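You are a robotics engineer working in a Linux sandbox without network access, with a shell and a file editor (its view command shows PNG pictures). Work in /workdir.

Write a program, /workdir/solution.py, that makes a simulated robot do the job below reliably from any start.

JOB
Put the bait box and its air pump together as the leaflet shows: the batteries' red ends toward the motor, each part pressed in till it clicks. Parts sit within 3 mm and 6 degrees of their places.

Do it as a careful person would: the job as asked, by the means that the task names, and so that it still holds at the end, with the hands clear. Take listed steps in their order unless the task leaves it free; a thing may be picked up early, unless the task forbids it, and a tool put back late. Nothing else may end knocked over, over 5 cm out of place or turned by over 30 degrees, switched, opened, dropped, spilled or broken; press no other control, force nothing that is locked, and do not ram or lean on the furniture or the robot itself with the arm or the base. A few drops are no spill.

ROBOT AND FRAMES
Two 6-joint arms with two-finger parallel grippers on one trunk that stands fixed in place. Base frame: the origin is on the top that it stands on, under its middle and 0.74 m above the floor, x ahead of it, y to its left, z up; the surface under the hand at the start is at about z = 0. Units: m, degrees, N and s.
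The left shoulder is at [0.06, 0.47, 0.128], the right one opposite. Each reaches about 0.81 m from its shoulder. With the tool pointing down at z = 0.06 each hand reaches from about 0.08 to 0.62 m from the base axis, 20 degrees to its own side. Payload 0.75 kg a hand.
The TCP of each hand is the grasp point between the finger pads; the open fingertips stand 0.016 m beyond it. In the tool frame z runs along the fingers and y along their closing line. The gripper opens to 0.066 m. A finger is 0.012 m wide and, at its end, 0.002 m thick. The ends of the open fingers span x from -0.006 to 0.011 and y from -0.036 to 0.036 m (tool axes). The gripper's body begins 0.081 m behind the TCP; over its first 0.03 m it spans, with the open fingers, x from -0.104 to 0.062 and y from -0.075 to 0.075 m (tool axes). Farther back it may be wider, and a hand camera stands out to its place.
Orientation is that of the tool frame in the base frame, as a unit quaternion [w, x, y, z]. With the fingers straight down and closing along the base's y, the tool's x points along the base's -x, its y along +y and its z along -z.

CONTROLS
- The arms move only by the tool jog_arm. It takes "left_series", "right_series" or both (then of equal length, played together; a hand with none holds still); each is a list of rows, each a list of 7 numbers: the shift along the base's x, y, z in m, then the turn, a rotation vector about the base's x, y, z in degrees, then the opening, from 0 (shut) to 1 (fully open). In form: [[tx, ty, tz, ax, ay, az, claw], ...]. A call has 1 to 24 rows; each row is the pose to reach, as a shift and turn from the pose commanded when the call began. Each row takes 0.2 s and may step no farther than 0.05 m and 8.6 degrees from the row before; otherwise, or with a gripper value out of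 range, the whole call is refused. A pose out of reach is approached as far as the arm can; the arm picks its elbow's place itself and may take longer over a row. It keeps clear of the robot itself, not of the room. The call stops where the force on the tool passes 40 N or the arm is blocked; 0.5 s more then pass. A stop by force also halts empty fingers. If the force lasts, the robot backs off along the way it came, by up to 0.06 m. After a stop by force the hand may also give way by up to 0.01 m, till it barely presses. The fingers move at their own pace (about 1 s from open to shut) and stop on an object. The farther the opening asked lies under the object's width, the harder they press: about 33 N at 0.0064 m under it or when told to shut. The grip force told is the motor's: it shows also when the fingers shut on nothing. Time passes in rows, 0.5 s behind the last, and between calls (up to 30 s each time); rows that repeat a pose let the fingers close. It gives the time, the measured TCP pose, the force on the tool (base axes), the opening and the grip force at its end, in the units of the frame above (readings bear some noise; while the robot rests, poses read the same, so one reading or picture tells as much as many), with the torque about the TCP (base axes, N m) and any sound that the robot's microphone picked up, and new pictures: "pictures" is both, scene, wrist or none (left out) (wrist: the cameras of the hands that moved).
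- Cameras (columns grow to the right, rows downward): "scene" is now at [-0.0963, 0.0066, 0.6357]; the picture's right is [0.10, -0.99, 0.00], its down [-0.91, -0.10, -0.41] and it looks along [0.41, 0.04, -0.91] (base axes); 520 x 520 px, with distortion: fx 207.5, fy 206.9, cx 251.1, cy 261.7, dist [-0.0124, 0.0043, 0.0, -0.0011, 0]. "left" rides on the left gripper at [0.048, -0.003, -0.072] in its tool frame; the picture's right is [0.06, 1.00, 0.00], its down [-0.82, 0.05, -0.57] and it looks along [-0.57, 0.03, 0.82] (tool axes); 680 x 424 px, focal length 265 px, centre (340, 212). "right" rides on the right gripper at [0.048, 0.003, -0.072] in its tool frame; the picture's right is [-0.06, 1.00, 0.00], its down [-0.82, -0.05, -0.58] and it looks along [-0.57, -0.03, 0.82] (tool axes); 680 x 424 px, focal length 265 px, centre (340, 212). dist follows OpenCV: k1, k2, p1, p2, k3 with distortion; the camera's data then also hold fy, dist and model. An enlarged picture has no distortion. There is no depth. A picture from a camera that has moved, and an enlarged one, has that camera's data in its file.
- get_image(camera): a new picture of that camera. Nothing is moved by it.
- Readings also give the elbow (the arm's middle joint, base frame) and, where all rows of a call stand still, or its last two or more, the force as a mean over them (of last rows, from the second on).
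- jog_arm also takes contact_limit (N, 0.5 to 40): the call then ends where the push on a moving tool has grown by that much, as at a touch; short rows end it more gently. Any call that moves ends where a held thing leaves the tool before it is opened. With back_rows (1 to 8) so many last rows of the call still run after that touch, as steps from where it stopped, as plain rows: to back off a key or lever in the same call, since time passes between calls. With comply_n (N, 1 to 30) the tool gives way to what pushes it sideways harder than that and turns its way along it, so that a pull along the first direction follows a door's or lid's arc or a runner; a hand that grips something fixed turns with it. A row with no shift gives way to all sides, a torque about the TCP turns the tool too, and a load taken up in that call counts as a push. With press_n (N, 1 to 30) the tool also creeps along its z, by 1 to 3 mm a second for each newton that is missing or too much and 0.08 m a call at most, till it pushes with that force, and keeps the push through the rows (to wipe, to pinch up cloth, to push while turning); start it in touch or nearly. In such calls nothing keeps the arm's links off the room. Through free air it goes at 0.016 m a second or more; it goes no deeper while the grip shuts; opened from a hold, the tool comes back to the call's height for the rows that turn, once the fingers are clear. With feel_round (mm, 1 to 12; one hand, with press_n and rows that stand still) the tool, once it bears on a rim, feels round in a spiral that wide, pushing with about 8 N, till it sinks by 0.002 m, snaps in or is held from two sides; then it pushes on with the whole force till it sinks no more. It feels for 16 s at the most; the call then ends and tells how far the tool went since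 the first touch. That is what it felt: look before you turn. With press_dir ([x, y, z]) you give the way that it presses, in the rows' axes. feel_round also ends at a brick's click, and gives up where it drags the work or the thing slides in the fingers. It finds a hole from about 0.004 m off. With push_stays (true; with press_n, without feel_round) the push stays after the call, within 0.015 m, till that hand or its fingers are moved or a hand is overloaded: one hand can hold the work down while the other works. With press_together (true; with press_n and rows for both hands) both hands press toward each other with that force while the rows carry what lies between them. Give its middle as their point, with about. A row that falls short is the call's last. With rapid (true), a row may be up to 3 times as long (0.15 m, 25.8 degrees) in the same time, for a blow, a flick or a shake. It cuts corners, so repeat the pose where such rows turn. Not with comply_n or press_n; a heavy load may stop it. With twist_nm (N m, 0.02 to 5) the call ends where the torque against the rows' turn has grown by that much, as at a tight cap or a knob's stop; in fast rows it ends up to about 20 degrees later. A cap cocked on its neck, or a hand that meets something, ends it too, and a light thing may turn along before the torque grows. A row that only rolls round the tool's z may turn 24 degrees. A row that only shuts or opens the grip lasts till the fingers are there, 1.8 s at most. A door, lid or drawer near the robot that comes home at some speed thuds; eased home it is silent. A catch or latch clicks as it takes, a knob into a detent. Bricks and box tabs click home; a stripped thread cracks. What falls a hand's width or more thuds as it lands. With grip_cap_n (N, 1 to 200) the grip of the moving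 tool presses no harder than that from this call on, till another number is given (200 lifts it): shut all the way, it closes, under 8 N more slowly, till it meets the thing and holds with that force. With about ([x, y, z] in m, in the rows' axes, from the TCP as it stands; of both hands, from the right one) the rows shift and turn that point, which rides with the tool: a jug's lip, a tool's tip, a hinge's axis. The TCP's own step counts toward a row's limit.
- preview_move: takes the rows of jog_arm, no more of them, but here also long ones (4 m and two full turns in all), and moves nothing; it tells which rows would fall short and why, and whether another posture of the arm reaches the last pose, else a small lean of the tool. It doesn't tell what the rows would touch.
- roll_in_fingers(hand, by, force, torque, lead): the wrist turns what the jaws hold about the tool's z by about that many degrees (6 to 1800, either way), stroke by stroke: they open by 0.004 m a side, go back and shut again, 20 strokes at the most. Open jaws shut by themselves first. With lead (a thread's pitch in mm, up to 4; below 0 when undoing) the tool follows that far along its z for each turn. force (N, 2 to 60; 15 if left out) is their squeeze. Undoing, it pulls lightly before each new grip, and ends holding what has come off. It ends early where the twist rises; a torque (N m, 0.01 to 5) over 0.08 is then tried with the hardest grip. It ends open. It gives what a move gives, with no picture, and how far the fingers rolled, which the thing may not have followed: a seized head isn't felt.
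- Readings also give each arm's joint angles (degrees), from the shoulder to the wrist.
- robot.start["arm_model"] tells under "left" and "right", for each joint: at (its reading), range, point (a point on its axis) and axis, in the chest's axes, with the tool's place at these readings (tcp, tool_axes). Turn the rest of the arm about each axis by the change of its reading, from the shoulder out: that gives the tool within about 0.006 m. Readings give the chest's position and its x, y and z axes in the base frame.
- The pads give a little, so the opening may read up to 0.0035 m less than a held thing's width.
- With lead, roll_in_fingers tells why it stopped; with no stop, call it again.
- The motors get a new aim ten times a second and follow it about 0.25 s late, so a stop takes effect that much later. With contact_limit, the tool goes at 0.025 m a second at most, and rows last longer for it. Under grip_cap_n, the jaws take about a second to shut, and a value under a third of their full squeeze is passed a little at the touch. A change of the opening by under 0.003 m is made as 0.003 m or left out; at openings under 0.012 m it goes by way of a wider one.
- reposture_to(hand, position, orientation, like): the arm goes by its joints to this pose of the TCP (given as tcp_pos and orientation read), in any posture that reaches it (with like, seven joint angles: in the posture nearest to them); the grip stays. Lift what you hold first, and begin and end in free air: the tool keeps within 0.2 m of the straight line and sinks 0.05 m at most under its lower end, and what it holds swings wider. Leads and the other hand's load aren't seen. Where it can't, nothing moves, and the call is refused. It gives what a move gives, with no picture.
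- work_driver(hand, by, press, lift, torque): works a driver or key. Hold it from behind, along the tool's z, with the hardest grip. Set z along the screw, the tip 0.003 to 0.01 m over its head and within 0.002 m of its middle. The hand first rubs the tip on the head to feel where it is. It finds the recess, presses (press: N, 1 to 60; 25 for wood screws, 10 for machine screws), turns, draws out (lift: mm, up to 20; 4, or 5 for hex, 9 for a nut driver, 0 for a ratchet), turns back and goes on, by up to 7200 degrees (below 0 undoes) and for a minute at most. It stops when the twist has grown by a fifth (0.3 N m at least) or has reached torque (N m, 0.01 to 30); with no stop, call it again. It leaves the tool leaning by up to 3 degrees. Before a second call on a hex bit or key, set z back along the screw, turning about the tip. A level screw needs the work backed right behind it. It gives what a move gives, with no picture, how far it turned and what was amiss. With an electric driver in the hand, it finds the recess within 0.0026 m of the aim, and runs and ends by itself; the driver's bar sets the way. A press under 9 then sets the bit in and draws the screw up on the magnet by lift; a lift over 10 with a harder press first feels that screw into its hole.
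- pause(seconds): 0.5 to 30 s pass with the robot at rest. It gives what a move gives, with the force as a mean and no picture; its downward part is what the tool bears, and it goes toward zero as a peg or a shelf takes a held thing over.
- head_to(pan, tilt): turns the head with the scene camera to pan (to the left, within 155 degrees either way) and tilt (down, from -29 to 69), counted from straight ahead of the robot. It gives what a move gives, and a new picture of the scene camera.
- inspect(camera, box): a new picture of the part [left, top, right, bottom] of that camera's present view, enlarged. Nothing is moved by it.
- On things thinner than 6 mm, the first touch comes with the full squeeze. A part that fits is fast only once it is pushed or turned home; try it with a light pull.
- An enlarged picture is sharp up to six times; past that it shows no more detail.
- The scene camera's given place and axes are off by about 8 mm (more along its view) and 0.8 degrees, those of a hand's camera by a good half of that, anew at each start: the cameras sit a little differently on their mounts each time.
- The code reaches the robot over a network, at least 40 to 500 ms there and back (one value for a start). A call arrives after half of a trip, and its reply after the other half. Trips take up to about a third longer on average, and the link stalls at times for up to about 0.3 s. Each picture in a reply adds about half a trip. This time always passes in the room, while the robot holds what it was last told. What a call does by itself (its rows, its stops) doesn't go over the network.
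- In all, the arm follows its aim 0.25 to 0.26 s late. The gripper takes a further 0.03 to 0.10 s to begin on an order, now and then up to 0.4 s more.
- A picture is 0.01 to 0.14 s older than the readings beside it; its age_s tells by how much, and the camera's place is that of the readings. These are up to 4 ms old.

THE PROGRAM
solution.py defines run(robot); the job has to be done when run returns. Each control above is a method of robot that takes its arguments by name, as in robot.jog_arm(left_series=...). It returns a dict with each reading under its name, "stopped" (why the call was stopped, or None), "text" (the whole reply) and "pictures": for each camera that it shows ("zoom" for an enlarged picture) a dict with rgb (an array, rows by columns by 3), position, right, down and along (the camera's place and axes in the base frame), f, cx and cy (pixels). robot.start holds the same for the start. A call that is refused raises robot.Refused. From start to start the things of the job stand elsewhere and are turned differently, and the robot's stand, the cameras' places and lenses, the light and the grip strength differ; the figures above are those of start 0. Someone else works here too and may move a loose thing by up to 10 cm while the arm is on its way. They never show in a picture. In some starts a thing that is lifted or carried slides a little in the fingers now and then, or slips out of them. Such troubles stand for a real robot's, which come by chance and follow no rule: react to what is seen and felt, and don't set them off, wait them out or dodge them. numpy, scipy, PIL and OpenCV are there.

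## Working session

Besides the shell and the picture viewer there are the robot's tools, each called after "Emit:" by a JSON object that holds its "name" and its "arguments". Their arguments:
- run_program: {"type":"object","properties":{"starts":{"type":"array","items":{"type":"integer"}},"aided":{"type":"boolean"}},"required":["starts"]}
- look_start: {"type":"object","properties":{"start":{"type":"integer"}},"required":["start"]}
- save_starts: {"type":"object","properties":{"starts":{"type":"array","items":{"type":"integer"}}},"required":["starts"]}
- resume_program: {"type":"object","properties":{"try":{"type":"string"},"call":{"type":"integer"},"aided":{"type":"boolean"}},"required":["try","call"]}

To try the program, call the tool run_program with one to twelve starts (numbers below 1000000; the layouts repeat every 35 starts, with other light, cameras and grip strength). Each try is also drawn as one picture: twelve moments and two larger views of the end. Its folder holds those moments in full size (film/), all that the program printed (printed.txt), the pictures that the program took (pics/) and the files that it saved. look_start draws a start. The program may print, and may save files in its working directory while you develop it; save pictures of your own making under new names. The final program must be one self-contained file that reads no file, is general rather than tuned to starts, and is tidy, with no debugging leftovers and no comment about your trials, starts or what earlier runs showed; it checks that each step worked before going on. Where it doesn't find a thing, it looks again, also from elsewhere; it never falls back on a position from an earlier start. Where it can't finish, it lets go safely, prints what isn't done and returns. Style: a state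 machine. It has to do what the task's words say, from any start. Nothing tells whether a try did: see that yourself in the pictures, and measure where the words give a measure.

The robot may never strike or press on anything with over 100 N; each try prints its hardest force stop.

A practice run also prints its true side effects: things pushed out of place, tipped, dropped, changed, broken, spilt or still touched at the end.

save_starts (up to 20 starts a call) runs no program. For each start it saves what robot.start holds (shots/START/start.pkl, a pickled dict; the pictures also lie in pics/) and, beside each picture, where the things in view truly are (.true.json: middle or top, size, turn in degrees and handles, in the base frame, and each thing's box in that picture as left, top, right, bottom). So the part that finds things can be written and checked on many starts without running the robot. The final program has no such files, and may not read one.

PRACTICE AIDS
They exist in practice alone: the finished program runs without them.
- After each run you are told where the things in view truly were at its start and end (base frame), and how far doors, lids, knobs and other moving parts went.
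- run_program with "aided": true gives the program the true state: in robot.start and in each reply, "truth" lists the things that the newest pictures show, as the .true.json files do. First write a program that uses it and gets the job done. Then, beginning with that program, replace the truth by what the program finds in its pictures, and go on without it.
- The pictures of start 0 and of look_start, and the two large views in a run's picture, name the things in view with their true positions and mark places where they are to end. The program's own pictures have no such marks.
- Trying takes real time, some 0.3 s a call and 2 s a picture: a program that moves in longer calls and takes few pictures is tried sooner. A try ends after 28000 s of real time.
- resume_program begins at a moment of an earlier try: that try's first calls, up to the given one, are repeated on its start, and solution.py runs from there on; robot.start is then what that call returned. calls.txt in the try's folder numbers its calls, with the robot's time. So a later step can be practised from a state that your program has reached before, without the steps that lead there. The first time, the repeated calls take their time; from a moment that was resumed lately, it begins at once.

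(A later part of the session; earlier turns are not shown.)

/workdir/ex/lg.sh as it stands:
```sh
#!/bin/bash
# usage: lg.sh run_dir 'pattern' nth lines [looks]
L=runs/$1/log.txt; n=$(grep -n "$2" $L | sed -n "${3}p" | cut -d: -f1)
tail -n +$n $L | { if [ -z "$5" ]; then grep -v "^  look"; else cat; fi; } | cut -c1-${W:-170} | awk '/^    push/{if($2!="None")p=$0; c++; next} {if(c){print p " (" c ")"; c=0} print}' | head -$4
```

Emit:
{"name": "run_program", "arguments": {"starts": [70,71,72,73,74,75,76,77,78,79,80,81], "aided": true}}

```text
start 70: the program ran to its end; ended at 678 s after 507 calls; force stops 0; side effects: none; picture: runs/023_start70/film.png
truly, at the start (base frame, m): bait box middle [0.191, 0.009, 0.043], turned -178.0 degrees; bait box lid middle [0.264, 0.24, 0.019], turned -22.0 degrees; air pump middle [0.132, -0.223, 0.02], turned 55.0 degrees; battery middle [0.365, 0.028, 0.013], turned 72.0 degrees; battery middle [0.313, -0.291, 0.013], turned 130.0 degrees; battery cover middle [0.503, 0.295, 0.017], turned -48.0 degrees; air pipe middle [0.464, -0.286, 0.077], turned -91.0 degrees; hatch plug middle [0.448, -0.051, 0.015], turned 121.0 degrees; parts stand middle [0.43, -0.235, 0.025], turned -91.0 degrees
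truly, at the end (base frame, m): bait box middle [0.191, 0.007, 0.043], turned -178.0 degrees; bait box lid middle [0.191, 0.007, 0.097], turned 2.0 degrees; air pump middle [0.19, 0.045, 0.12], turned 2.0 degrees; battery cover middle [0.168, 0.044, 0.119], turned 2.0 degrees; air pipe middle [0.253, 0.014, 0.094], turned 3.0 degrees; hatch plug middle [0.14, -0.02, 0.1], turned -172.0 degrees; parts stand middle [0.431, -0.235, 0.025], turned -90.0 degrees
All parts are clicked in.
| lid(l4) | pump(r25) set_down | pump(l17) | battery(r1) | battery(l2) | cover(l1) catch19 | pipe(r6) | plug(r44) finish calls 507

start 71: the program ran to its end; ended at 792 s after 729 calls; force stops 0; side effects: none; picture: runs/023_start71/film.png
truly, at the start (base frame, m): bait box middle [0.268, 0.05, 0.043], turned 169.0 degrees; bait box lid middle [0.135, 0.281, 0.019], turned 13.0 degrees; air pump middle [0.106, -0.173, 0.02], turned 136.0 degrees; battery middle [0.266, -0.082, 0.013], turned -34.0 degrees; battery middle [0.336, -0.116, 0.013], turned -77.0 degrees; battery cover middle [0.354, 0.352, 0.017], turned 32.0 degrees; air pipe middle [0.316, -0.303, 0.077], turned -75.0 degrees; hatch plug middle [0.093, -0.019, 0.015], turned 103.0 degrees; bait box leaflet middle [0.532, 0.021, 0.133], turned -88.0 degrees; parts stand middle [0.269, -0.263, 0.025], turned -75.0 degrees
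truly, at the end (base frame, m): bait box middle [0.271, 0.051, 0.043], turned 170.0 degrees; bait box lid middle [0.271, 0.051, 0.097], turned -10.0 degrees; air pump middle [0.278, 0.089, 0.12], turned -10.0 degrees; battery cover middle [0.256, 0.093, 0.119], turned -10.0 degrees; air pipe middle [0.333, 0.045, 0.094], turned -7.0 degrees; hatch plug middle [0.215, 0.035, 0.1], turned -28.0 degrees; parts stand middle [0.27, -0.263, 0.025], turned -74.0 degrees
All parts are clicked in.
| lid(l0) | pump(l21) press | battery(r0) set_down | battery(l2) | battery(r17) set_down refit+ | battery(l4) refit- | cover(l0) catch18 | pipe(r11) refit-x2 !the pipe is not seen in the hand! recover refit+ refit-x2 !the pipe is not seen in the hand! recover !there is no place to lay the pipe down! recover !there is no place to lay the pipe down! recover !there is no place to lay the pipe down! recover set_down refit-x2 search | pipe(l56) refit-x2 !the pipe has moved! recover search refit+ press | plug(l30) finish calls 729

start 72: the program ran to its end; ended at 654 s after 593 calls; force stops 0; side effects: none; picture: runs/023_start72/film.png
truly, at the start (base frame, m): bait box middle [0.255, 0.043, 0.043], turned -123.0 degrees; bait box lid middle [0.277, 0.313, 0.019], turned 39.0 degrees; air pump middle [0.189, -0.204, 0.02], turned -88.0 degrees; battery middle [0.462, -0.261, 0.013], turned -22.0 degrees; battery middle [0.42, -0.035, 0.013], turned 109.0 degrees; battery cover middle [0.479, 0.332, 0.017], turned 2.0 degrees; air pipe middle [0.361, -0.23, 0.077], turned -92.0 degrees; hatch plug middle [0.467, 0.22, 0.015], turned -70.0 degrees; parts stand middle [0.328, -0.178, 0.025], turned -92.0 degrees; bait box leaflet middle [0.645, 0.032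, 0.133], turned -88.0 degrees
truly, at the end (base frame, m): bait box middle [0.254, 0.041, 0.043], turned -123.0 degrees; bait box lid middle [0.254, 0.041, 0.097], turned -123.0 degrees; air pump middle [0.286, 0.02, 0.12], turned -123.0 degrees; battery cover middle [0.298, 0.038, 0.119], turned 57.0 degrees; air pipe middle [0.224, -0.013, 0.094], turned -123.0 degrees; hatch plug middle [0.261, 0.099, 0.1], turned -164.0 degrees; parts stand middle [0.328, -0.179, 0.025], turned -92.0 degrees
All parts are clicked in.
| lid(l0) | pump(r18) !the right arm stopped in row 5 (right hand): the held thing left the t! recover search refit-x14 | pump(r1) press | battery(r7) !the right arm would fall short! recover | battery(l3) | battery(r2) set_down refit+ | battery(r3) | cover(l2) catch18 | pipe(r1) | plug(l40) finish calls 593

start 73: the program ran to its end; ended at 635 s after 581 calls; force stops 0; side effects: none; picture: runs/023_start73/film.png
truly, at the start (base frame, m): bait box middle [0.171, 0.145, 0.043], turned 15.0 degrees; bait box lid middle [0.316, 0.411, 0.019], turned 131.0 degrees; air pump middle [0.144, -0.232, 0.02], turned -109.0 degrees; battery middle [0.156, -0.02, 0.013], turned 73.0 degrees; battery middle [0.374, -0.072, 0.013], turned 9.0 degrees; battery cover middle [0.364, 0.203, 0.017], turned -25.0 degrees; air pipe middle [0.364, -0.225, 0.077], turned -71.0 degrees; hatch plug middle [0.282, -0.007, 0.015], turned 77.0 degrees; bait box leaflet middle [0.554, 0.0, 0.133], turned -91.0 degrees; parts stand middle [0.314, -0.189, 0.025], turned -71.0 degrees
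truly, at the end (base frame, m): bait box middle [0.148, 0.101, 0.043], turned 30.0 degrees; bait box lid middle [0.148, 0.101, 0.097], turned -150.0 degrees; air pump middle [0.167, 0.068, 0.12], turned -149.0 degrees; battery cover middle [0.186, 0.08, 0.119], turned 30.0 degrees; air pipe middle [0.097, 0.066, 0.094], turned -149.0 degrees; hatch plug middle [0.179, 0.15, 0.1], turned -14.0 degrees; parts stand middle [0.315, -0.189, 0.025], turned -71.0 degrees
All parts are clicked in.
| box(l14) set_down | lid(l1) | pump(r18) press | battery(r3) | battery(r8) set_down | battery(l0) | cover(l1) catch21 catch17 | pipe(r5) | plug(l50) finish calls 581

start 74: the program ran to its end; ended at 679 s after 610 calls; force stops 0; side effects: none; picture: runs/023_start74/film.png
truly, at the start (base frame, m): bait box middle [0.32, 0.063, 0.043], turned 24.0 degrees; bait box lid middle [0.245, 0.298, 0.019], turned -97.0 degrees; air pump middle [0.218, -0.19, 0.02], turned -35.0 degrees; battery middle [0.227, -0.341, 0.013], turned 131.0 degrees; battery middle [0.372, -0.098, 0.013], turned -106.0 degrees; battery cover middle [0.464, 0.266, 0.017], turned -169.0 degrees; air pipe middle [0.436, -0.302, 0.077], turned -93.0 degrees; hatch plug middle [0.598, 0.268, 0.015], turned -170.0 degrees; bait box leaflet middle [0.579, -0.015, 0.133], turned -90.0 degrees; parts stand middle [0.403, -0.251, 0.025], turned -93.0 degrees
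truly, at the end (base frame, m): bait box middle [0.194, 0.014, 0.043], turned 74.0 degrees; bait box lid middle [0.194, 0.014, 0.097], turned -106.0 degrees; air pump middle [0.23, 0.003, 0.12], turned -106.0 degrees; battery cover middle [0.236, 0.024, 0.119], turned -106.0 degrees; air pipe middle [0.182, -0.046, 0.094], turned -106.0 degrees; hatch plug middle [0.183, 0.071, 0.1], turned -155.0 degrees; parts stand middle [0.403, -0.252, 0.025], turned -92.0 degrees
All parts are clicked in.
| box(l1) set_down | lid(l1) catch7 | pump(r25) set_down | pump(r18) press | battery(r3)x2 refit- catch10 | cover(l1) refit-x2 search refit-x4 | cover(l0) | pipe(r1) | plug(l15) finish calls 610

start 75: the program ran to its end; ended at 655 s after 581 calls; force stops 0; side effects: none; picture: runs/023_start75/film.png
truly, at the start (base frame, m): bait box middle [0.305, -0.04, 0.043], turned -4.0 degrees; bait box lid middle [0.137, 0.2, 0.019], turned -107.0 degrees; air pump middle [0.083, -0.161, 0.02], turned 29.0 degrees; battery middle [0.23, -0.219, 0.013], turned 111.0 degrees; battery middle [0.467, -0.093, 0.013], turned -175.0 degrees; battery cover middle [0.574, 0.293, 0.017], turned 36.0 degrees; air pipe middle [0.406, -0.307, 0.077], turned -107.0 degrees; hatch plug middle [0.34, 0.163, 0.015], turned -15.0 degrees; parts stand middle [0.386, -0.249, 0.025], turned -107.0 degrees
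truly, at the end (base frame, m): bait box middle [0.308, -0.04, 0.043], turned -3.0 degrees; bait box lid middle [0.308, -0.04, 0.097], turned 177.0 degrees; air pump middle [0.306, -0.078, 0.12], turned 177.0 degrees; battery cover middle [0.328, -0.079, 0.119], turned -3.0 degrees; air pipe middle [0.246, -0.041, 0.094], turned 177.0 degrees; hatch plug middle [0.361, -0.017, 0.1], turned 162.0 degrees; parts stand middle [0.388, -0.249, 0.025], turned -106.0 degrees
All parts are clicked in.
| lid(l2) | pump(r17) | battery(r1) | battery(r26) set_down refit+ | battery(r0) | cover(l4) set_down | cover(r1) | pipe(r0) catch8 | plug(l22) finish calls 581

start 76: the program ran to its end; ended at 741 s after 583 calls; force stops 0; side effects: none; picture: runs/023_start76/film.png
truly, at the start (base frame, m): bait box middle [0.337, 0.016, 0.043], turned 85.0 degrees; bait box lid middle [0.221, 0.273, 0.019], turned 147.0 degrees; air pump middle [0.239, -0.216, 0.02], turned -170.0 degrees; battery middle [0.152, -0.109, 0.013], turned -89.0 degrees; battery middle [0.499, 0.144, 0.013], turned -4.0 degrees; battery cover middle [0.442, 0.437, 0.017], turned 144.0 degrees; air pipe middle [0.466, -0.261, 0.077], turned -69.0 degrees; hatch plug middle [0.419, 0.248, 0.015], turned 85.0 degrees; parts stand middle [0.414, -0.227, 0.025], turned -69.0 degrees; bait box leaflet middle [0.649, 0.04, 0.133], turned -90.0 degrees
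truly, at the end (base frame, m): bait box middle [0.336, 0.014, 0.043], turned 85.0 degrees; bait box lid middle [0.336, 0.014, 0.097], turned -95.0 degrees; air pump middle [0.374, 0.011, 0.12], turned -95.0 degrees; battery cover middle [0.376, 0.033, 0.119], turned 85.0 degrees; air pipe middle [0.335, -0.047, 0.094], turned -95.0 degrees; hatch plug middle [0.315, 0.068, 0.1], turned -130.0 degrees; parts stand middle [0.416, -0.227, 0.025], turned -68.0 degrees
All parts are clicked in.
| lid(l2) | pump(r22) set_down | pump(r2) !the right arm stopped in row 5 (right hand): the held thing left the t! recover search refit-x2 | pump(r2) press | battery(l5) | battery(r2) | cover(l5) refit-x2 search | cover(l2) | pipe(r7) catch76 | plug(l40) finish calls 583

start 77: the program ran to its end; ended at 687 s after 635 calls; force stops 0; side effects: none; picture: runs/023_start77/film.png
truly, at the start (base frame, m): bait box middle [0.293, -0.008, 0.043], turned -88.0 degrees; bait box lid middle [0.278, 0.303, 0.019], turned 94.0 degrees; air pump middle [0.172, -0.208, 0.02], turned 23.0 degrees; battery middle [0.164, -0.015, 0.013], turned -55.0 degrees; battery middle [0.466, 0.051, 0.013], turned 44.0 degrees; battery cover middle [0.459, 0.198, 0.017], turned -175.0 degrees; air pipe middle [0.407, -0.238, 0.077], turned -62.0 degrees; hatch plug middle [0.492, -0.029, 0.015], turned 76.0 degrees; parts stand middle [0.353, -0.211, 0.025], turned -62.0 degrees; bait box leaflet middle [0.65, 0.039, 0.133], turned -92.0 degrees
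truly, at the end (base frame, m): bait box middle [0.29, 0.002, 0.043], turned -86.0 degrees; bait box lid middle [0.29, 0.002, 0.097], turned -87.0 degrees; air pump middle [0.328, 0.004, 0.12], turned -87.0 degrees; battery cover middle [0.327, 0.026, 0.119], turned 93.0 degrees; air pipe middle [0.298, -0.059, 0.094], turned -86.0 degrees; hatch plug middle [0.261, 0.052, 0.1], turned 76.0 degrees; parts stand middle [0.354, -0.21, 0.025], turned -61.0 degrees
All parts are clicked in.
| lid(l2) | pump(r21) set_down | pump(r2) press | battery(l9) | battery(l18) set_down refit+ | battery(l5) | cover(l5) catch20 | pipe(r3) | plug(r48) !the fingers missed the plug! recover search | plug(r58) finish calls 635

start 78: the program ran to its end; ended at 599 s after 566 calls; force stops 0; side effects: none; picture: runs/023_start78/film.png
truly, at the start (base frame, m): bait box middle [0.217, -0.062, 0.043], turned 144.0 degrees; bait box lid middle [0.207, 0.217, 0.019], turned -23.0 degrees; air pump middle [0.211, -0.273, 0.02], turned 171.0 degrees; battery middle [0.498, -0.138, 0.013], turned -27.0 degrees; battery middle [0.439, -0.065, 0.013], turned -156.0 degrees; battery cover middle [0.521, 0.218, 0.017], turned 175.0 degrees; air pipe middle [0.443, -0.351, 0.077], turned -96.0 degrees; hatch plug middle [0.461, 0.09, 0.015], turned -83.0 degrees; parts stand middle [0.414, -0.298, 0.025], turned -96.0 degrees
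truly, at the end (base frame, m): bait box middle [0.216, -0.062, 0.043], turned 143.0 degrees; bait box lid middle [0.216, -0.062, 0.097], turned -37.0 degrees; air pump middle [0.239, -0.031, 0.12], turned -37.0 degrees; battery cover middle [0.221, -0.018, 0.119], turned 144.0 degrees; air pipe middle [0.268, -0.095, 0.094], turned -36.0 degrees; hatch plug middle [0.159, -0.052, 0.1], turned -116.0 degrees; parts stand middle [0.413, -0.297, 0.025], turned -97.0 degrees
All parts are clicked in.
| lid(l9) | pump(r25) set_down | pump(l23) press | battery(r3) refit- | battery(r5) | cover(l4) | pipe(r3) | plug(l35) finish calls 566

start 79: the program ran to its end; ended at 564 s after 542 calls; force stops 0; side effects: none; picture: runs/023_start79/film.png
truly, at the start (base frame, m): bait box middle [0.214, 0.046, 0.043], turned 163.0 degrees; bait box lid middle [0.569, 0.378, 0.019], turned 8.0 degrees; air pump middle [0.219, -0.122, 0.02], turned -163.0 degrees; battery middle [0.285, -0.405, 0.013], turned 4.0 degrees; battery middle [0.455, -0.084, 0.013], turned -52.0 degrees; battery cover middle [0.43, 0.052, 0.017], turned 77.0 degrees; air pipe middle [0.415, -0.288, 0.077], turned -108.0 degrees; hatch plug middle [0.324, 0.187, 0.015], turned 175.0 degrees; parts stand middle [0.396, -0.229, 0.025], turned -108.0 degrees; bait box leaflet middle [0.649, 0.04, 0.133], turned -90.0 degrees
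truly, at the end (base frame, m): bait box middle [0.213, 0.044, 0.043], turned 163.0 degrees; bait box lid middle [0.213, 0.043, 0.097], turned 163.0 degrees; air pump middle [0.202, 0.007, 0.12], turned 163.0 degrees; battery cover middle [0.223, 0.001, 0.119], turned 163.0 degrees; air pipe middle [0.154, 0.057, 0.094], turned 163.0 degrees; hatch plug middle [0.27, 0.053, 0.1], turned -109.0 degrees; parts stand middle [0.397, -0.23, 0.025], turned -107.0 degrees
All parts are clicked in.
| lid(l1) | pump(r24) set_down | pump(r18) | battery(r0)x2 | cover(l2) catch20 catch13 | pipe(r4) | plug(l20) catch6 finish calls 542

start 80: the program ran to its end; ended at 557 s after 546 calls; force stops 0; side effects: none; picture: runs/023_start80/film.png
truly, at the start (base frame, m): bait box middle [0.175, -0.002, 0.043], turned -86.0 degrees; bait box lid middle [0.396, 0.105, 0.019], turned 78.0 degrees; air pump middle [0.123, -0.225, 0.02], turned 54.0 degrees; battery middle [0.373, -0.325, 0.013], turned -98.0 degrees; battery middle [0.404, -0.242, 0.013], turned 159.0 degrees; battery cover middle [0.513, 0.267, 0.017], turned 175.0 degrees; air pipe middle [0.468, -0.168, 0.077], turned -80.0 degrees; hatch plug middle [0.401, 0.404, 0.015], turned 164.0 degrees; parts stand middle [0.424, -0.125, 0.025], turned -80.0 degrees
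truly, at the end (base frame, m): bait box middle [0.175, -0.004, 0.043], turned -86.0 degrees; bait box lid middle [0.175, -0.004, 0.097], turned -86.0 degrees; air pump middle [0.212, -0.001, 0.12], turned -86.0 degrees; battery cover middle [0.211, 0.021, 0.119], turned 94.0 degrees; air pipe middle [0.183, -0.064, 0.094], turned -86.0 degrees; hatch plug middle [0.145, 0.047, 0.1], turned 138.0 degrees; parts stand middle [0.423, -0.126, 0.025], turned -80.0 degrees
All parts are clicked in.
| lid(l0) | pump(r19) set_down | pump(r1) press | battery(r1) | battery(r7) | cover(l4) | pipe(r6) | plug(l50) refit-x2 !the plug has moved! recover search | plug(l40) finish calls 546

start 81: the program ran to its end; ended at 601 s after 540 calls; force stops 0; side effects: none; picture: runs/023_start81/film.png
truly, at the start (base frame, m): bait box middle [0.203, 0.109, 0.043], turned -18.0 degrees; bait box lid middle [0.477, 0.459, 0.019], turned 153.0 degrees; air pump middle [0.174, -0.336, 0.02], turned 141.0 degrees; battery middle [0.134, -0.063, 0.013], turned -78.0 degrees; battery middle [0.315, -0.082, 0.013], turned -157.0 degrees; battery cover middle [0.421, 0.174, 0.017], turned 41.0 degrees; air pipe middle [0.393, -0.296, 0.077], turned -112.0 degrees; hatch plug middle [0.357, 0.286, 0.015], turned -122.0 degrees; parts stand middle [0.379, -0.236, 0.025], turned -112.0 degrees
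truly, at the end (base frame, m): bait box middle [0.2, 0.111, 0.043], turned -19.0 degrees; bait box lid middle [0.2, 0.111, 0.097], turned -19.0 degrees; air pump middle [0.212, 0.147, 0.12], turned -18.0 degrees; battery cover middle [0.191, 0.154, 0.119], turned 161.0 degrees; air pipe middle [0.26, 0.096, 0.094], turned -18.0 degrees; hatch plug middle [0.143, 0.103, 0.1], turned -50.0 degrees; parts stand middle [0.38, -0.237, 0.025], turned -112.0 degrees
All parts are clicked in.
| lid(l1) | pump(r18) set_down | pump(l3) | battery(l0) | battery(r0) set_down | battery(l1) refit- | cover(l0) catch18 catch35 | pipe(r11) refit-x2 | plug(l20) finish calls 540
```

```bash
cd /workdir && ls runs | tail -3 && wc -l src/*.py | tail -1 && W=210 ex/lg.sh 023_start71 '== TAKE pipe' 1 100 1 | grep -v "^  look [0-9]* [a-z]*: $"
```

```text
023_start79
023_start80
023_start81
  2064 total
== TAKE pipe right call 448 t 498 
  hold 11 from [ 278 -310    8]/[ -2   2 -76] to [324  12  24]/[  0   0 -12] seat
  look 125 scene: pipe 0.93/231 d0.6,0.1 x0
  look 126 right: box 0.96/92 d2.1,0.2 x1; lid 0.97/124 d1.7,0.1 x5; pipe 0.98/216 d0.8,0.2 x1
  look 127 scene: pipe 0.97/231 d1.0,0.1 x0
  look 128 right: box 0.94/68 d1.2,0.1 x1; pipe 0.82/146 d1.0,0.2 x0
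  settle 1 [-8.2 -1.9  7.9 -0.7  0.4  0.1] -> [ 0.5 -0.   0.2 -0.1  0.3 -0.2]
  settle 7 [-11.7  -3.2  15.7  -0.1   0.3  -0.2] -> [ 0.5 -0.9 -4.6 -0.5  0.7 -0.2]
  look 129 scene: pipe 0.92/297 d3.9,1.2 x0
== CARRY pipe right call 469 t 522 
  look 131 scene: box 0.96/272 d0.9,0.0 x0; lid 1.00/666 d0.8,0.0 x0; pump 0.96/158 d0.6,0.0 x0; cove 1.00/375 d1.9,0.1 x0; pipe 0.91/102 d1.5,0.5 x0
  look 132 right: cove 1.00/60 d1.5,0.2 x2
  misfit [ 0.8  2.5 85.6] [-1.7  1.  -0.8] in hand [-0.6  0.5 -3.4 -0.6 -0.1 -0.5] w 0.013
== INSERT pipe right call 473 t 526 
  settle 2 [ 1.5  2.   2.6 -1.5  1.3 -0.8] -> [-0.1  0.2 -0.6  0.1 -0.1 -0.1]
  look 133 scene: box 0.93/262 d0.8,0.0 x0; lid 0.99/647 d0.8,0.0 x0; pump 0.96/156 d0.7,0.1 x0; cove 1.00/371 d1.8,0.1 x0; pipe 0.94/113 d1.2,0.4 x3
  look 134 right: cove 1.00/96 d0.2,0.2 x0
  misfit [-0.9  0.  82.3] [-0.1 -0.3 -0.2] in hand [-0.4  0.7 -3.3 -0.5  0.1 -0.2] w 0.013
  settle 7 [-0.6  0.   7.3 -0.2 -0.3 -0.2] -> [ 0.6  0.3 -0.9  0.2  0.2  0.1]
    push 0 [ 0.4 -1.7 -2.2 -0.2 -0.1 -0.2] [4.2, 6.7, 3.9] 0.013 (8)
  look 135 scene: box 0.95/262 d0.9,0.0 x0; lid 0.99/652 d0.9,0.0 x0; pump 0.97/126 d0.3,0.0 x0; cove 0.98/368 d1.9,0.1 x0; pipe 0.89/116 d1.1,0.6 x0
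  look 136 right: cove 1.00/134 d0.5,0.2 x1
  misfit [ 0.4 -2.6 54.3] [ 0.2 -0.  -0.1] in hand [-0.3  1.6 -3.  -1.  -0.  -0.1] w 0.013
== INSERT pipe right call 494 t 543 
  settle 7 [ 0.1 -2.7 30.3  0.2 -0.1 -0.1] -> [ 1.3 -0.6  0.1 -0.  -0.4  0.3]
  look 137 scene: box 0.95/273 d0.8,0.0 x0; lid 1.00/630 d0.8,0.0 x0; pump 0.93/79 d0.4,0.0 x0; cove 0.99/375 d2.4,0.1 x0; pipe 1.00/56 d0.3,0.0 x0
  look 138 right: pump 0.76/46 d0.3,0.0 x0; cove 1.00/76 d0.9,0.1 x1
  misfit [ 1.  -0.2 24.5] [ 0.1 -0.4  0.2] in hand [-0.3  1.5 -3.  -1.  -0.  -0. ] w 0.013
  settle 7 [ 1.  -0.5  8.5 -0.  -0.4  0.2] -> [ 0.7 -1.2 -2.7 -0.5  0.1 -0.5]
    push 6 [-1.7  0.1  5.   0.2 -0.   0.4] [2.4, 3.1, 8.1] 0.013 (9)
  look 139 right: NO-pump 0.75/8 d1.7,0.3 x1; cove 1.00/57 d0.4,0.2 x0
  look 140 scene: box 0.94/266 d0.7,0.2 x0; lid 1.00/600 d0.6,0.0 x0; pump 0.88/43 d0.9,0.0 x0; cove 0.96/360 d1.1,0.0 x0
  refit pipe False [0. 0. 0. 0. 0. 0.]
  refit pipe False [0. 0. 0. 0. 0. 0.]
  TROUBLE the pipe is not seen in the hand
== RECOVER pipe right call 521 t 566 
== CARRY pipe right call 522 t 571 
  look 143 scene: box 0.93/259 d0.9,0.0 x0; lid 0.99/621 d1.0,0.0 x0; pump 0.93/144 d0.4,0.1 x0; cove 0.99/373 d2.5,0.0 x0
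  refit pipe True [ 4.2  0.4 -2.8  0.9 -2.5 -0.8]
  look 145 scene: pipe 0.89/90 d1.2,0.6 x0
  misfit [-0.6 -2.1 93.4] [ 1.2 -2.2 -0.9] in hand [ 0.3  3.4 -1.4 -2.3  2.2  0.8] w 0.013
== INSERT pipe right call 526 t 572 
  settle 2 [-0.5 -2.2 10.5  0.7 -2.4 -0.9] -> [-0.4 -0.3 -0.6 -0.3 -0.  -0.3]
  look 146 scene: box 0.95/266 d0.9,0.0 x0; lid 0.99/629 d0.9,0.0 x0; pump 0.96/160 d0.5,0.0 x0; cove 1.00/371 d2.2,0.0 x0; pipe 0.88/105 d0.3,0.7 x0
  look 147 right: cove 1.00/64 d0.2,0.1 x0
  misfit [-1.3  1.2 82.1] [-0.9 -0.3 -0.3] in hand [ 0.8  2.  -1.1 -1.7  2.3  0.9] w 0.013
  settle 7 [-0.7  1.2  7.1 -0.9 -0.1 -0.3] -> [ 0.4  0.2  2.5  0.5 -0.1  0.4]
    push 0 [ 0.6 -1.  -0.7 -0.3 -0.1 -0.2] [9.2, 14.9, 4.1] 0.013 (5)
  look 148 scene: box 0.95/262 d1.0,0.0 x0; lid 0.99/649 d0.8,0.0 x0; pump 0.96/139 d0.3,0.0 x0; cove 1.00/378 d2.2,0.0 x0; pipe 0.95/119 d0.5,0.4 x0
  look 149 right: cove 1.00/132 d0.4,0.2 x0
  misfit [ 0.8 -1.2 53. ] [-0.3 -0.   0.2] in hand [ 0.6  2.  -0.9 -1.7  2.2  0.7] w 0.013
== INSERT pipe right call 544 t 587 
  settle 3 [ 0.8 -1.4 28.9 -0.3  0.   0.2] -> [-0.5  0.2  0.2 -0.1  0.1  0.1]
  look 150 scene: box 0.95/273 d0.9,0.0 x0; lid 0.99/660 d0.7,0.0 x0; pump 1.00/87 d0.1,0.0 x0; cove 0.93/347 d1.5,0.0 x0; pipe 1.00/81 d0.5,0.2 x0
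  look 151 right: cove 1.00/86 d0.1,0.1 x0
  misfit [-0.7  0.2 24.5] [-0.1 -0.  -0. ] in hand [ 0.7  2.1 -1.2 -1.7  2.2  0.8] w 0.013
  settle 4 [-0.6  0.2  8.5 -0.1 -0.  -0. ] -> [ 0.1 -0.4 -0.5 -0.3  0.1  0.1]
    push 1.4 [ 0.7  1.  -0.4  0.3  0.   0. ] [2.1, 3.9, 3.4] 0.013 (7)
  look 152 scene: box 0.95/244 d1.5,0.7 x1; lid 0.99/603 d0.8,0.0 x0; pump 1.00/75 d0.5,0.0 x0; cove 0.94/354 d1.1,0.0 x0
  look 153 right: NO-pump 0.50/26 d0.2,0.0 x0; cove 1.00/55 d0.9,0.1 x0
  refit pipe False [0. 0. 0. 0. 0. 0.]
  refit pipe False [0. 0. 0. 0. 0. 0.]
  TROUBLE the pipe is not seen in the hand
== RECOVER pipe right call 562 t 602 
== CARRY pipe right call 563 t 607 
  TROUBLE there is no place to lay the pipe down
== RECOVER pipe right call 563 t 607 
== CARRY pipe right call 564 t 608 
  TROUBLE there is no place to lay the pipe down
== RECOVER pipe right call 564 t 608 
== CARRY pipe right call 565 t 609 
  TROUBLE there is no place to lay the pipe down
== RECOVER pipe right call 565 t 609 
== SET_DOWN pipe right call 565 t 609 
    push 6 [-2.  -1.8 21.6 -0.1 -0.1  0.3] [-1.8, -2.1, 5.0] 0.013 (43)
  look 156 scene: box 1.00/45 d4.4,0.1 x2; lid 0.99/369 d2.2,0.3 x14; pump 0.83/191 d0.5,0.2 x4; cove 0.94/366 d1.8,0.2 x3; NO-pipe 0.23/34 d3.7,0.6 x2
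  look 157 right: lid 1.00/68 d0.5,0.1 x0; pump 0.84/144 d0.2,0.2 x0; cove 1.00/246 d0.3,0.2 x0; NO-pipe 0.22/28 d0.7,0.7 x0
  refit pipe None [0. 0. 0. 0. 0. 0.]
  refit pipe None [0. 0. 0. 0. 0. 0.]
  TRUTH bait box [271  52  43] y170 t0; bait box lid [271  52  97] y-10 t0; air pump [278  89 120] y-10 t0; battery [283  88 115] y-10 t59; battery [229  98 115] y-10 t24; battery cover [256  93 119] y-10 t0; a
== CHOOSE pipe right call 613 t 651 
== SEARCH pipe right call 613 t 651 
  locate pipe False 2.5s
  look 161 scene: box 0.92/228 d0.5,0.0 x0; lid 0.90/516 d1.5,0.2 x2; pump 0.65/88 d0.7,0.0 x0; cove 1.00/384 d2.6,0.1 x2; plug 1.00/176 d2.8,0.0 x1
  look 162 scene: box 0.96/92 d0.2,0.0 x0; lid 1.00/88 d0.4,0.0 x0; pump 1.00/44 d0.4,0.0 x0; cove 1.00/204 d0.5,0.0 x0
  locate pipe False 0.1s
  locate pipe False 0.1s
  locate pipe False 0.1s
```

```bash
cd /workdir && cp -r src src_bak_023 && wc -l src/*.py && cat mk.sh && cat src/i_cell.py
```

```text
    83 src/a_geom.py
   165 src/b_shape.py
    67 src/c_parts.py
   251 src/d_vision.py
   151 src/e_kin.py
   229 src/f_arm.py
   292 src/g_plan.py
   179 src/h_find.py
   222 src/i_cell.py
   425 src/j_job.py
  2064 total
#!/bin/bash
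# usage: mk.sh [extra files]  -> solution.py from src plus extras
cat src/*.py "$@" > solution.py && python3 -c "import ast;ast.parse(open('solution.py').read())" && wc -l solution.py


# ---------------------------------------------------------------- the table as the robot knows it

POSES = {
    'box': turned([pose()], range(0, 180, 15)),
    'lid': turned([pose()]),
    'pump': turned([*RESTS['pump'], pose(0.02 * Z, turn(-90 * DEG * X))]),
    'cover': turned([pose()], range(0, 180, 15)),
    'plug': [pose()],
    'battery': turned(RESTS['battery']),
    'pipe': turned([IN_STAND]),
}
ANYWHERE = spread((20 * MM, 20 * MM, 0.2 * MM), (0.15 * DEG, 0.15 * DEG, 5 * DEG))
LET_GO = spread((2 * MM, 2 * MM, 1.5 * MM), 2 * DEG)
LAID_DOWN = spread((2 * MM, 2 * MM, 0.4 * MM), (0.3 * DEG, 0.3 * DEG, 2 * DEG))
CLICKED = spread(0.8 * MM, (0.8 * DEG, 0.8 * DEG, 1.5 * DEG))
JOSTLED = spread((1.5 * MM, 1.5 * MM, 0), (0, 0, 1 * DEG))
GRIPPED = spread(2 * MM, 2.5 * DEG)
SLIDING = spread((1.5 * MM, 0.3 * MM, 1.5 * MM), (0.7 * DEG, 4 * DEG, 0.7 * DEG))
ASTRAY = spread(5 * MM, 6 * DEG)
LID_TOP = 92 * MM
TILES = (((0.04, 0.64), (-0.24, 0.24)), ((0.04, 0.64), (0.12, 0.56)), ((0.04, 0.64), (-0.50, -0.08)))
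STATIONS = (((0.26, 0.30, 0.27), -50), ((0.28, 0.17, 0.25), -100), ((0.36, 0.25, 0.26), -10))
LOOKOUTS = (((0.45, 0.30, 0.22), -90), ((0.16, 0.16, 0.25), -90), ((0.26, 0.10, 0.23), -50), ((0.45, 0.40, 0.22), -30))
PARKED = ((0.30, 0.47, 0.28), 0)


class Cell:
    """The things on the table, the ways to see them, and the arms' ways between them."""

    def __init__(self, robot):
        self.rig = Rig(robot)
        names = 'box lid pump cover plug battery battery pipe stand leaflet'.split()
        self.things = [Thing(self.rig.belief, name) for name in names]
        self.box, self.lid, *_, self.pipe, self.stand, self.leaflet = self.things
        self.parts = self.things[:-2]
        for part in self.parts:
            part.pivot = HOLDS[part.name][0].frame[:3, 3] * (part is not self.box)
        self.stand.hang(self.pipe, inverse(IN_STAND), spread(0, 0))
        self.abroad = list(self.rig.arms)

    def named(self, name):
        return [thing for thing in self.things if thing.name == name]

    def bodies(self, *left_out):
        return [thing.body for thing in self.things if thing.root.found and thing not in left_out] + FIXTURES

    def marker(self, thing):
        """The part by which a thing is best known: a closed box shows mostly its lid."""
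        return self.lid if thing is self.box and self.lid.seated else thing

    def seat_of(self, part):
        """The part that has the seat for this one."""
        return self.named(SEATS[part.name][0])[0]

    def lose(self, part):
        part.put(None, part.frame, ANYWHERE)
        part.found, part.seated = False, False

    def missing(self):
        return [part for part in self.parts if part.root is part and not part.found]

    def study(self, view):
        """Fit the known parts to a view; tells for each if it is there, or None if the view can't tell."""
        verdicts = dict.fromkeys(self.parts)
        for part in self.parts * 2:
            if part.root.found and verdicts[part] is None:
                verdicts[part] = self.rig.measure(part, part.body, view, self.bodies(part))
                part.doubted = part.doubted if verdicts[part] is None else not verdicts[part]
        return verdicts

    def refit(self, part, view, witness=None):
        """Try to find a part that has slid or tilted from where it was believed to be; None if the view can't tell.

        A witness is another view that shows the part; it has to agree.
        """
        view.frame, pivot, others = view.camera.frame, carry(part.frame, part.pivot), self.bodies(part)
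        axis = next((arm.tool for arm in self.rig.arms if arm.load is part), part).frame[:3, 1]
        mount = pose(-pivot) @ part.frame

        def fitted(start, doubt, picture):
            return fit([part.body.at(start @ mount)], start, np.linalg.inv(doubt), [picture], others)

        fits = [fitted(pose(pivot, turn(angle * DEG * axis)), ASTRAY, view) for angle in (0, 15, -15, 30, -30)]
        best = max(fits, key=lambda result: result.share * result.length)
        if best.share < 0.7 or best.length < max(0.06, 1.2 * bulk(part.body).radius):
            return False
        if axis @ np.linalg.inv(best.evidence + np.linalg.inv(ASTRAY))[3:, 3:] @ axis > (2.5 * DEG) ** 2:
            return None
        if witness and fitted(best.frame, GRIPPED, witness).share < 0.65:
            return False
        part.put(part.parent, best.frame @ mount, ASTRAY)
        part.doubted = not self.rig.measure(part, part.body, view, others, search=False)
        return not part.doubted

    def locate(self, thing, view, level=0.0, closer=True):
        """Look for a thing that rests at a level anywhere in a view, and more closely if the view cuts it off."""
        marker = self.marker(thing)
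        riders = [other for other in self.things if other.root is thing and other is not marker]
        group = [other.body.at(inverse(marker.frame) @ other.frame) for other in (marker, *riders)]
        view.frame = view.camera.frame
        rests = [shifted(rest, level * Z) for rest in (POSES[thing.name] if marker is thing else turned([marker.seat]))]
        frame = Search(view, group, rests, self.bodies()).best()
        if frame is None or (level and self.lid.body.distance(frame[:3, 3]) > 0.025):
            return
        shell = marker.body.at(frame).shell()
        if view.shows(view.project(shell)[0]).mean() < 0.9:
            if closer and view.camera is self.rig.scene:
                self.locate(thing, self.rig.scene_view(shell, margin=20), level, closer=False)
            return
        if marker is self.box and frame[:3, 0] @ thing.frame[:3, 0] < 0:
            frame = frame @ pose(axes=turn(np.pi * Z))
        thing.hang(None, frame @ inverse(marker.frame) @ thing.frame, ANYWHERE + (thing is self.pipe) * LET_GO)
        thing.found, marker.doubted = True, False
        thing.found = bool(self.rig.measure(marker, marker.body, view, self.bodies(marker), search=False))

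    def locate_fallen_pipe(self, view):
        """Look for the pipe in any attitude, in a hand's view and from above at once."""
        pipe = self.pipe
        for ray in blue_rays(view):
            views = [view, self.rig.scene_view(ray, margin=45)]
            if (frame := find_fallen_pipe(views, ray, self.bodies())) is not None:
                pipe.hang(None, frame, ASTRAY)
                verdicts = [self.rig.measure(pipe, pipe.body, view, self.bodies(), search=False) for view in views]
                pipe.found, pipe.doubted = any(verdicts), False
                return

    def locate_on_box(self, part, view):
        """Look for a part that has fallen into its seat, onto it or onto the lid."""
        for rise in (0.002, 0.012):
            part.hang(self.seat_of(part), shifted(part.seat, rise * Z), ASTRAY)
            if self.refit(part, view):
                part.found = True
                return
        self.lose(part)
        if self.lid.seated:
            self.locate(part, view, LID_TOP)

    def discover(self, view):
        for part in self.missing():
            self.locate(part, view)
            if not part.found and part.seat is not None and self.box.found:
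                self.locate_on_box(part, view)
        if not self.pipe.root.found and self.stand.parent is None and view.camera is not self.rig.scene:
            self.locate_fallen_pipe(view)

    def scan(self):
        """Go over the whole table with the scene camera, for parts that have gone and for missing ones."""
        views = [self.rig.scene_view(np.array([(x, y, 0) for x in xs for y in ys]), margin=0) for xs, ys in TILES]
        for view in views:
            self.study(view)
        for part in self.parts:
            part.found &= part.parent is not None or not self.marker(part).doubted
        for view in views:
            self.discover(view)

    def overhead(self, *things):
        return self.rig.scene_view(np.vstack([thing.body.shell() for thing in things]))

    def look(self, arm, part, *others):
        """Study a part by a hand's camera and, together with other things, from above; look harder if it isn't there.

        The view that shows more of the part comes first, for the other one is more easily misread.
        """
        views = sorted((self.rig.hand_view(arm), self.overhead(part, *others)),
                       key=lambda view: -visible_edges(view, [part.body], self.bodies(part)).extent)
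        studies = [self.study(view) for view in views]
        amiss = arm.load is part and not any(study[part] for study in studies)
        for view, study, other, other_study in zip(views, studies, views[::-1], studies[::-1]):
            if study[part] is False or amiss:
                study[part] = self.refit(part, view, other if other_study[part] else None)
                if study[part]:
                    self.rig.measure(part, part.body, other, self.bodies(part))
                    break
        verdicts = {thing: max((study[thing] for study in studies), key=(None, False, True).index) for thing in self.parts}
        for thing, verdict in verdicts.items():
            thing.doubted &= not verdict
        return verdicts

    def travel(self, arm, goal, then=None):
        """Bring a hand to the goal, if the robot allows that and the pose that is to follow."""
        postures = route(arm, goal, self.bodies(arm.load))
        if then is not None and not arm.reaches([*postures, arm.posture_for(then)]):
            arm.shunned.append((then, np.inf))
            raise OutOfReach(f'the {arm.side} arm would fall short')
        if arm not in self.abroad:
            self.abroad.append(arm)
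        arm.drive(postures)
        if arm.load:
            arm.load.loosen(SLIDING)

    def station(self, arm, position, yaw):
        """A pose given for the left arm, or its mirror image for the right one."""
        side = np.sign(arm.kinematics.shoulder[1])
        return pose(np.array(position) * (1, side, 1), pointing(side * yaw * DEG))

    def make_way(self, working=None):
        """Park the arms that are not at work."""
        for arm in [arm for arm in self.abroad if arm is not working]:
            self.travel(arm, self.station(arm, *PARKED))
            self.abroad.remove(arm)

    def tour(self, arm, stations):
        """Views of the table from those stations that the hand can safely take."""
        self.make_way(arm)
        for goal in (self.station(arm, *station) for station in stations):
            if np.isfinite(strain(arm, goal)) and arm_clearance(arm, goal, hand_balls(OPEN), self.bodies()) > 0.02:
                with suppress(OutOfReach):
                    self.travel(arm, goal, then=goal)
                    yield self.rig.hand_view(arm)

    def calibrate(self, arm):
        """Learn where the hand's camera sits from the fingertips, and the joints' errors from the parts."""
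        for view in self.tour(arm, STATIONS):
            if not np.any(arm.camera.colour_cast):
                view.balance()
            mask, view.masked = view.masked, 0 * view.masked
            self.rig.measure(arm.tool, Body('fingers', arm.fingers(), arm.tool.frame), view, [], share=0.8)
            view.masked = mask
            self.study(view)
            self.discover(view)
```

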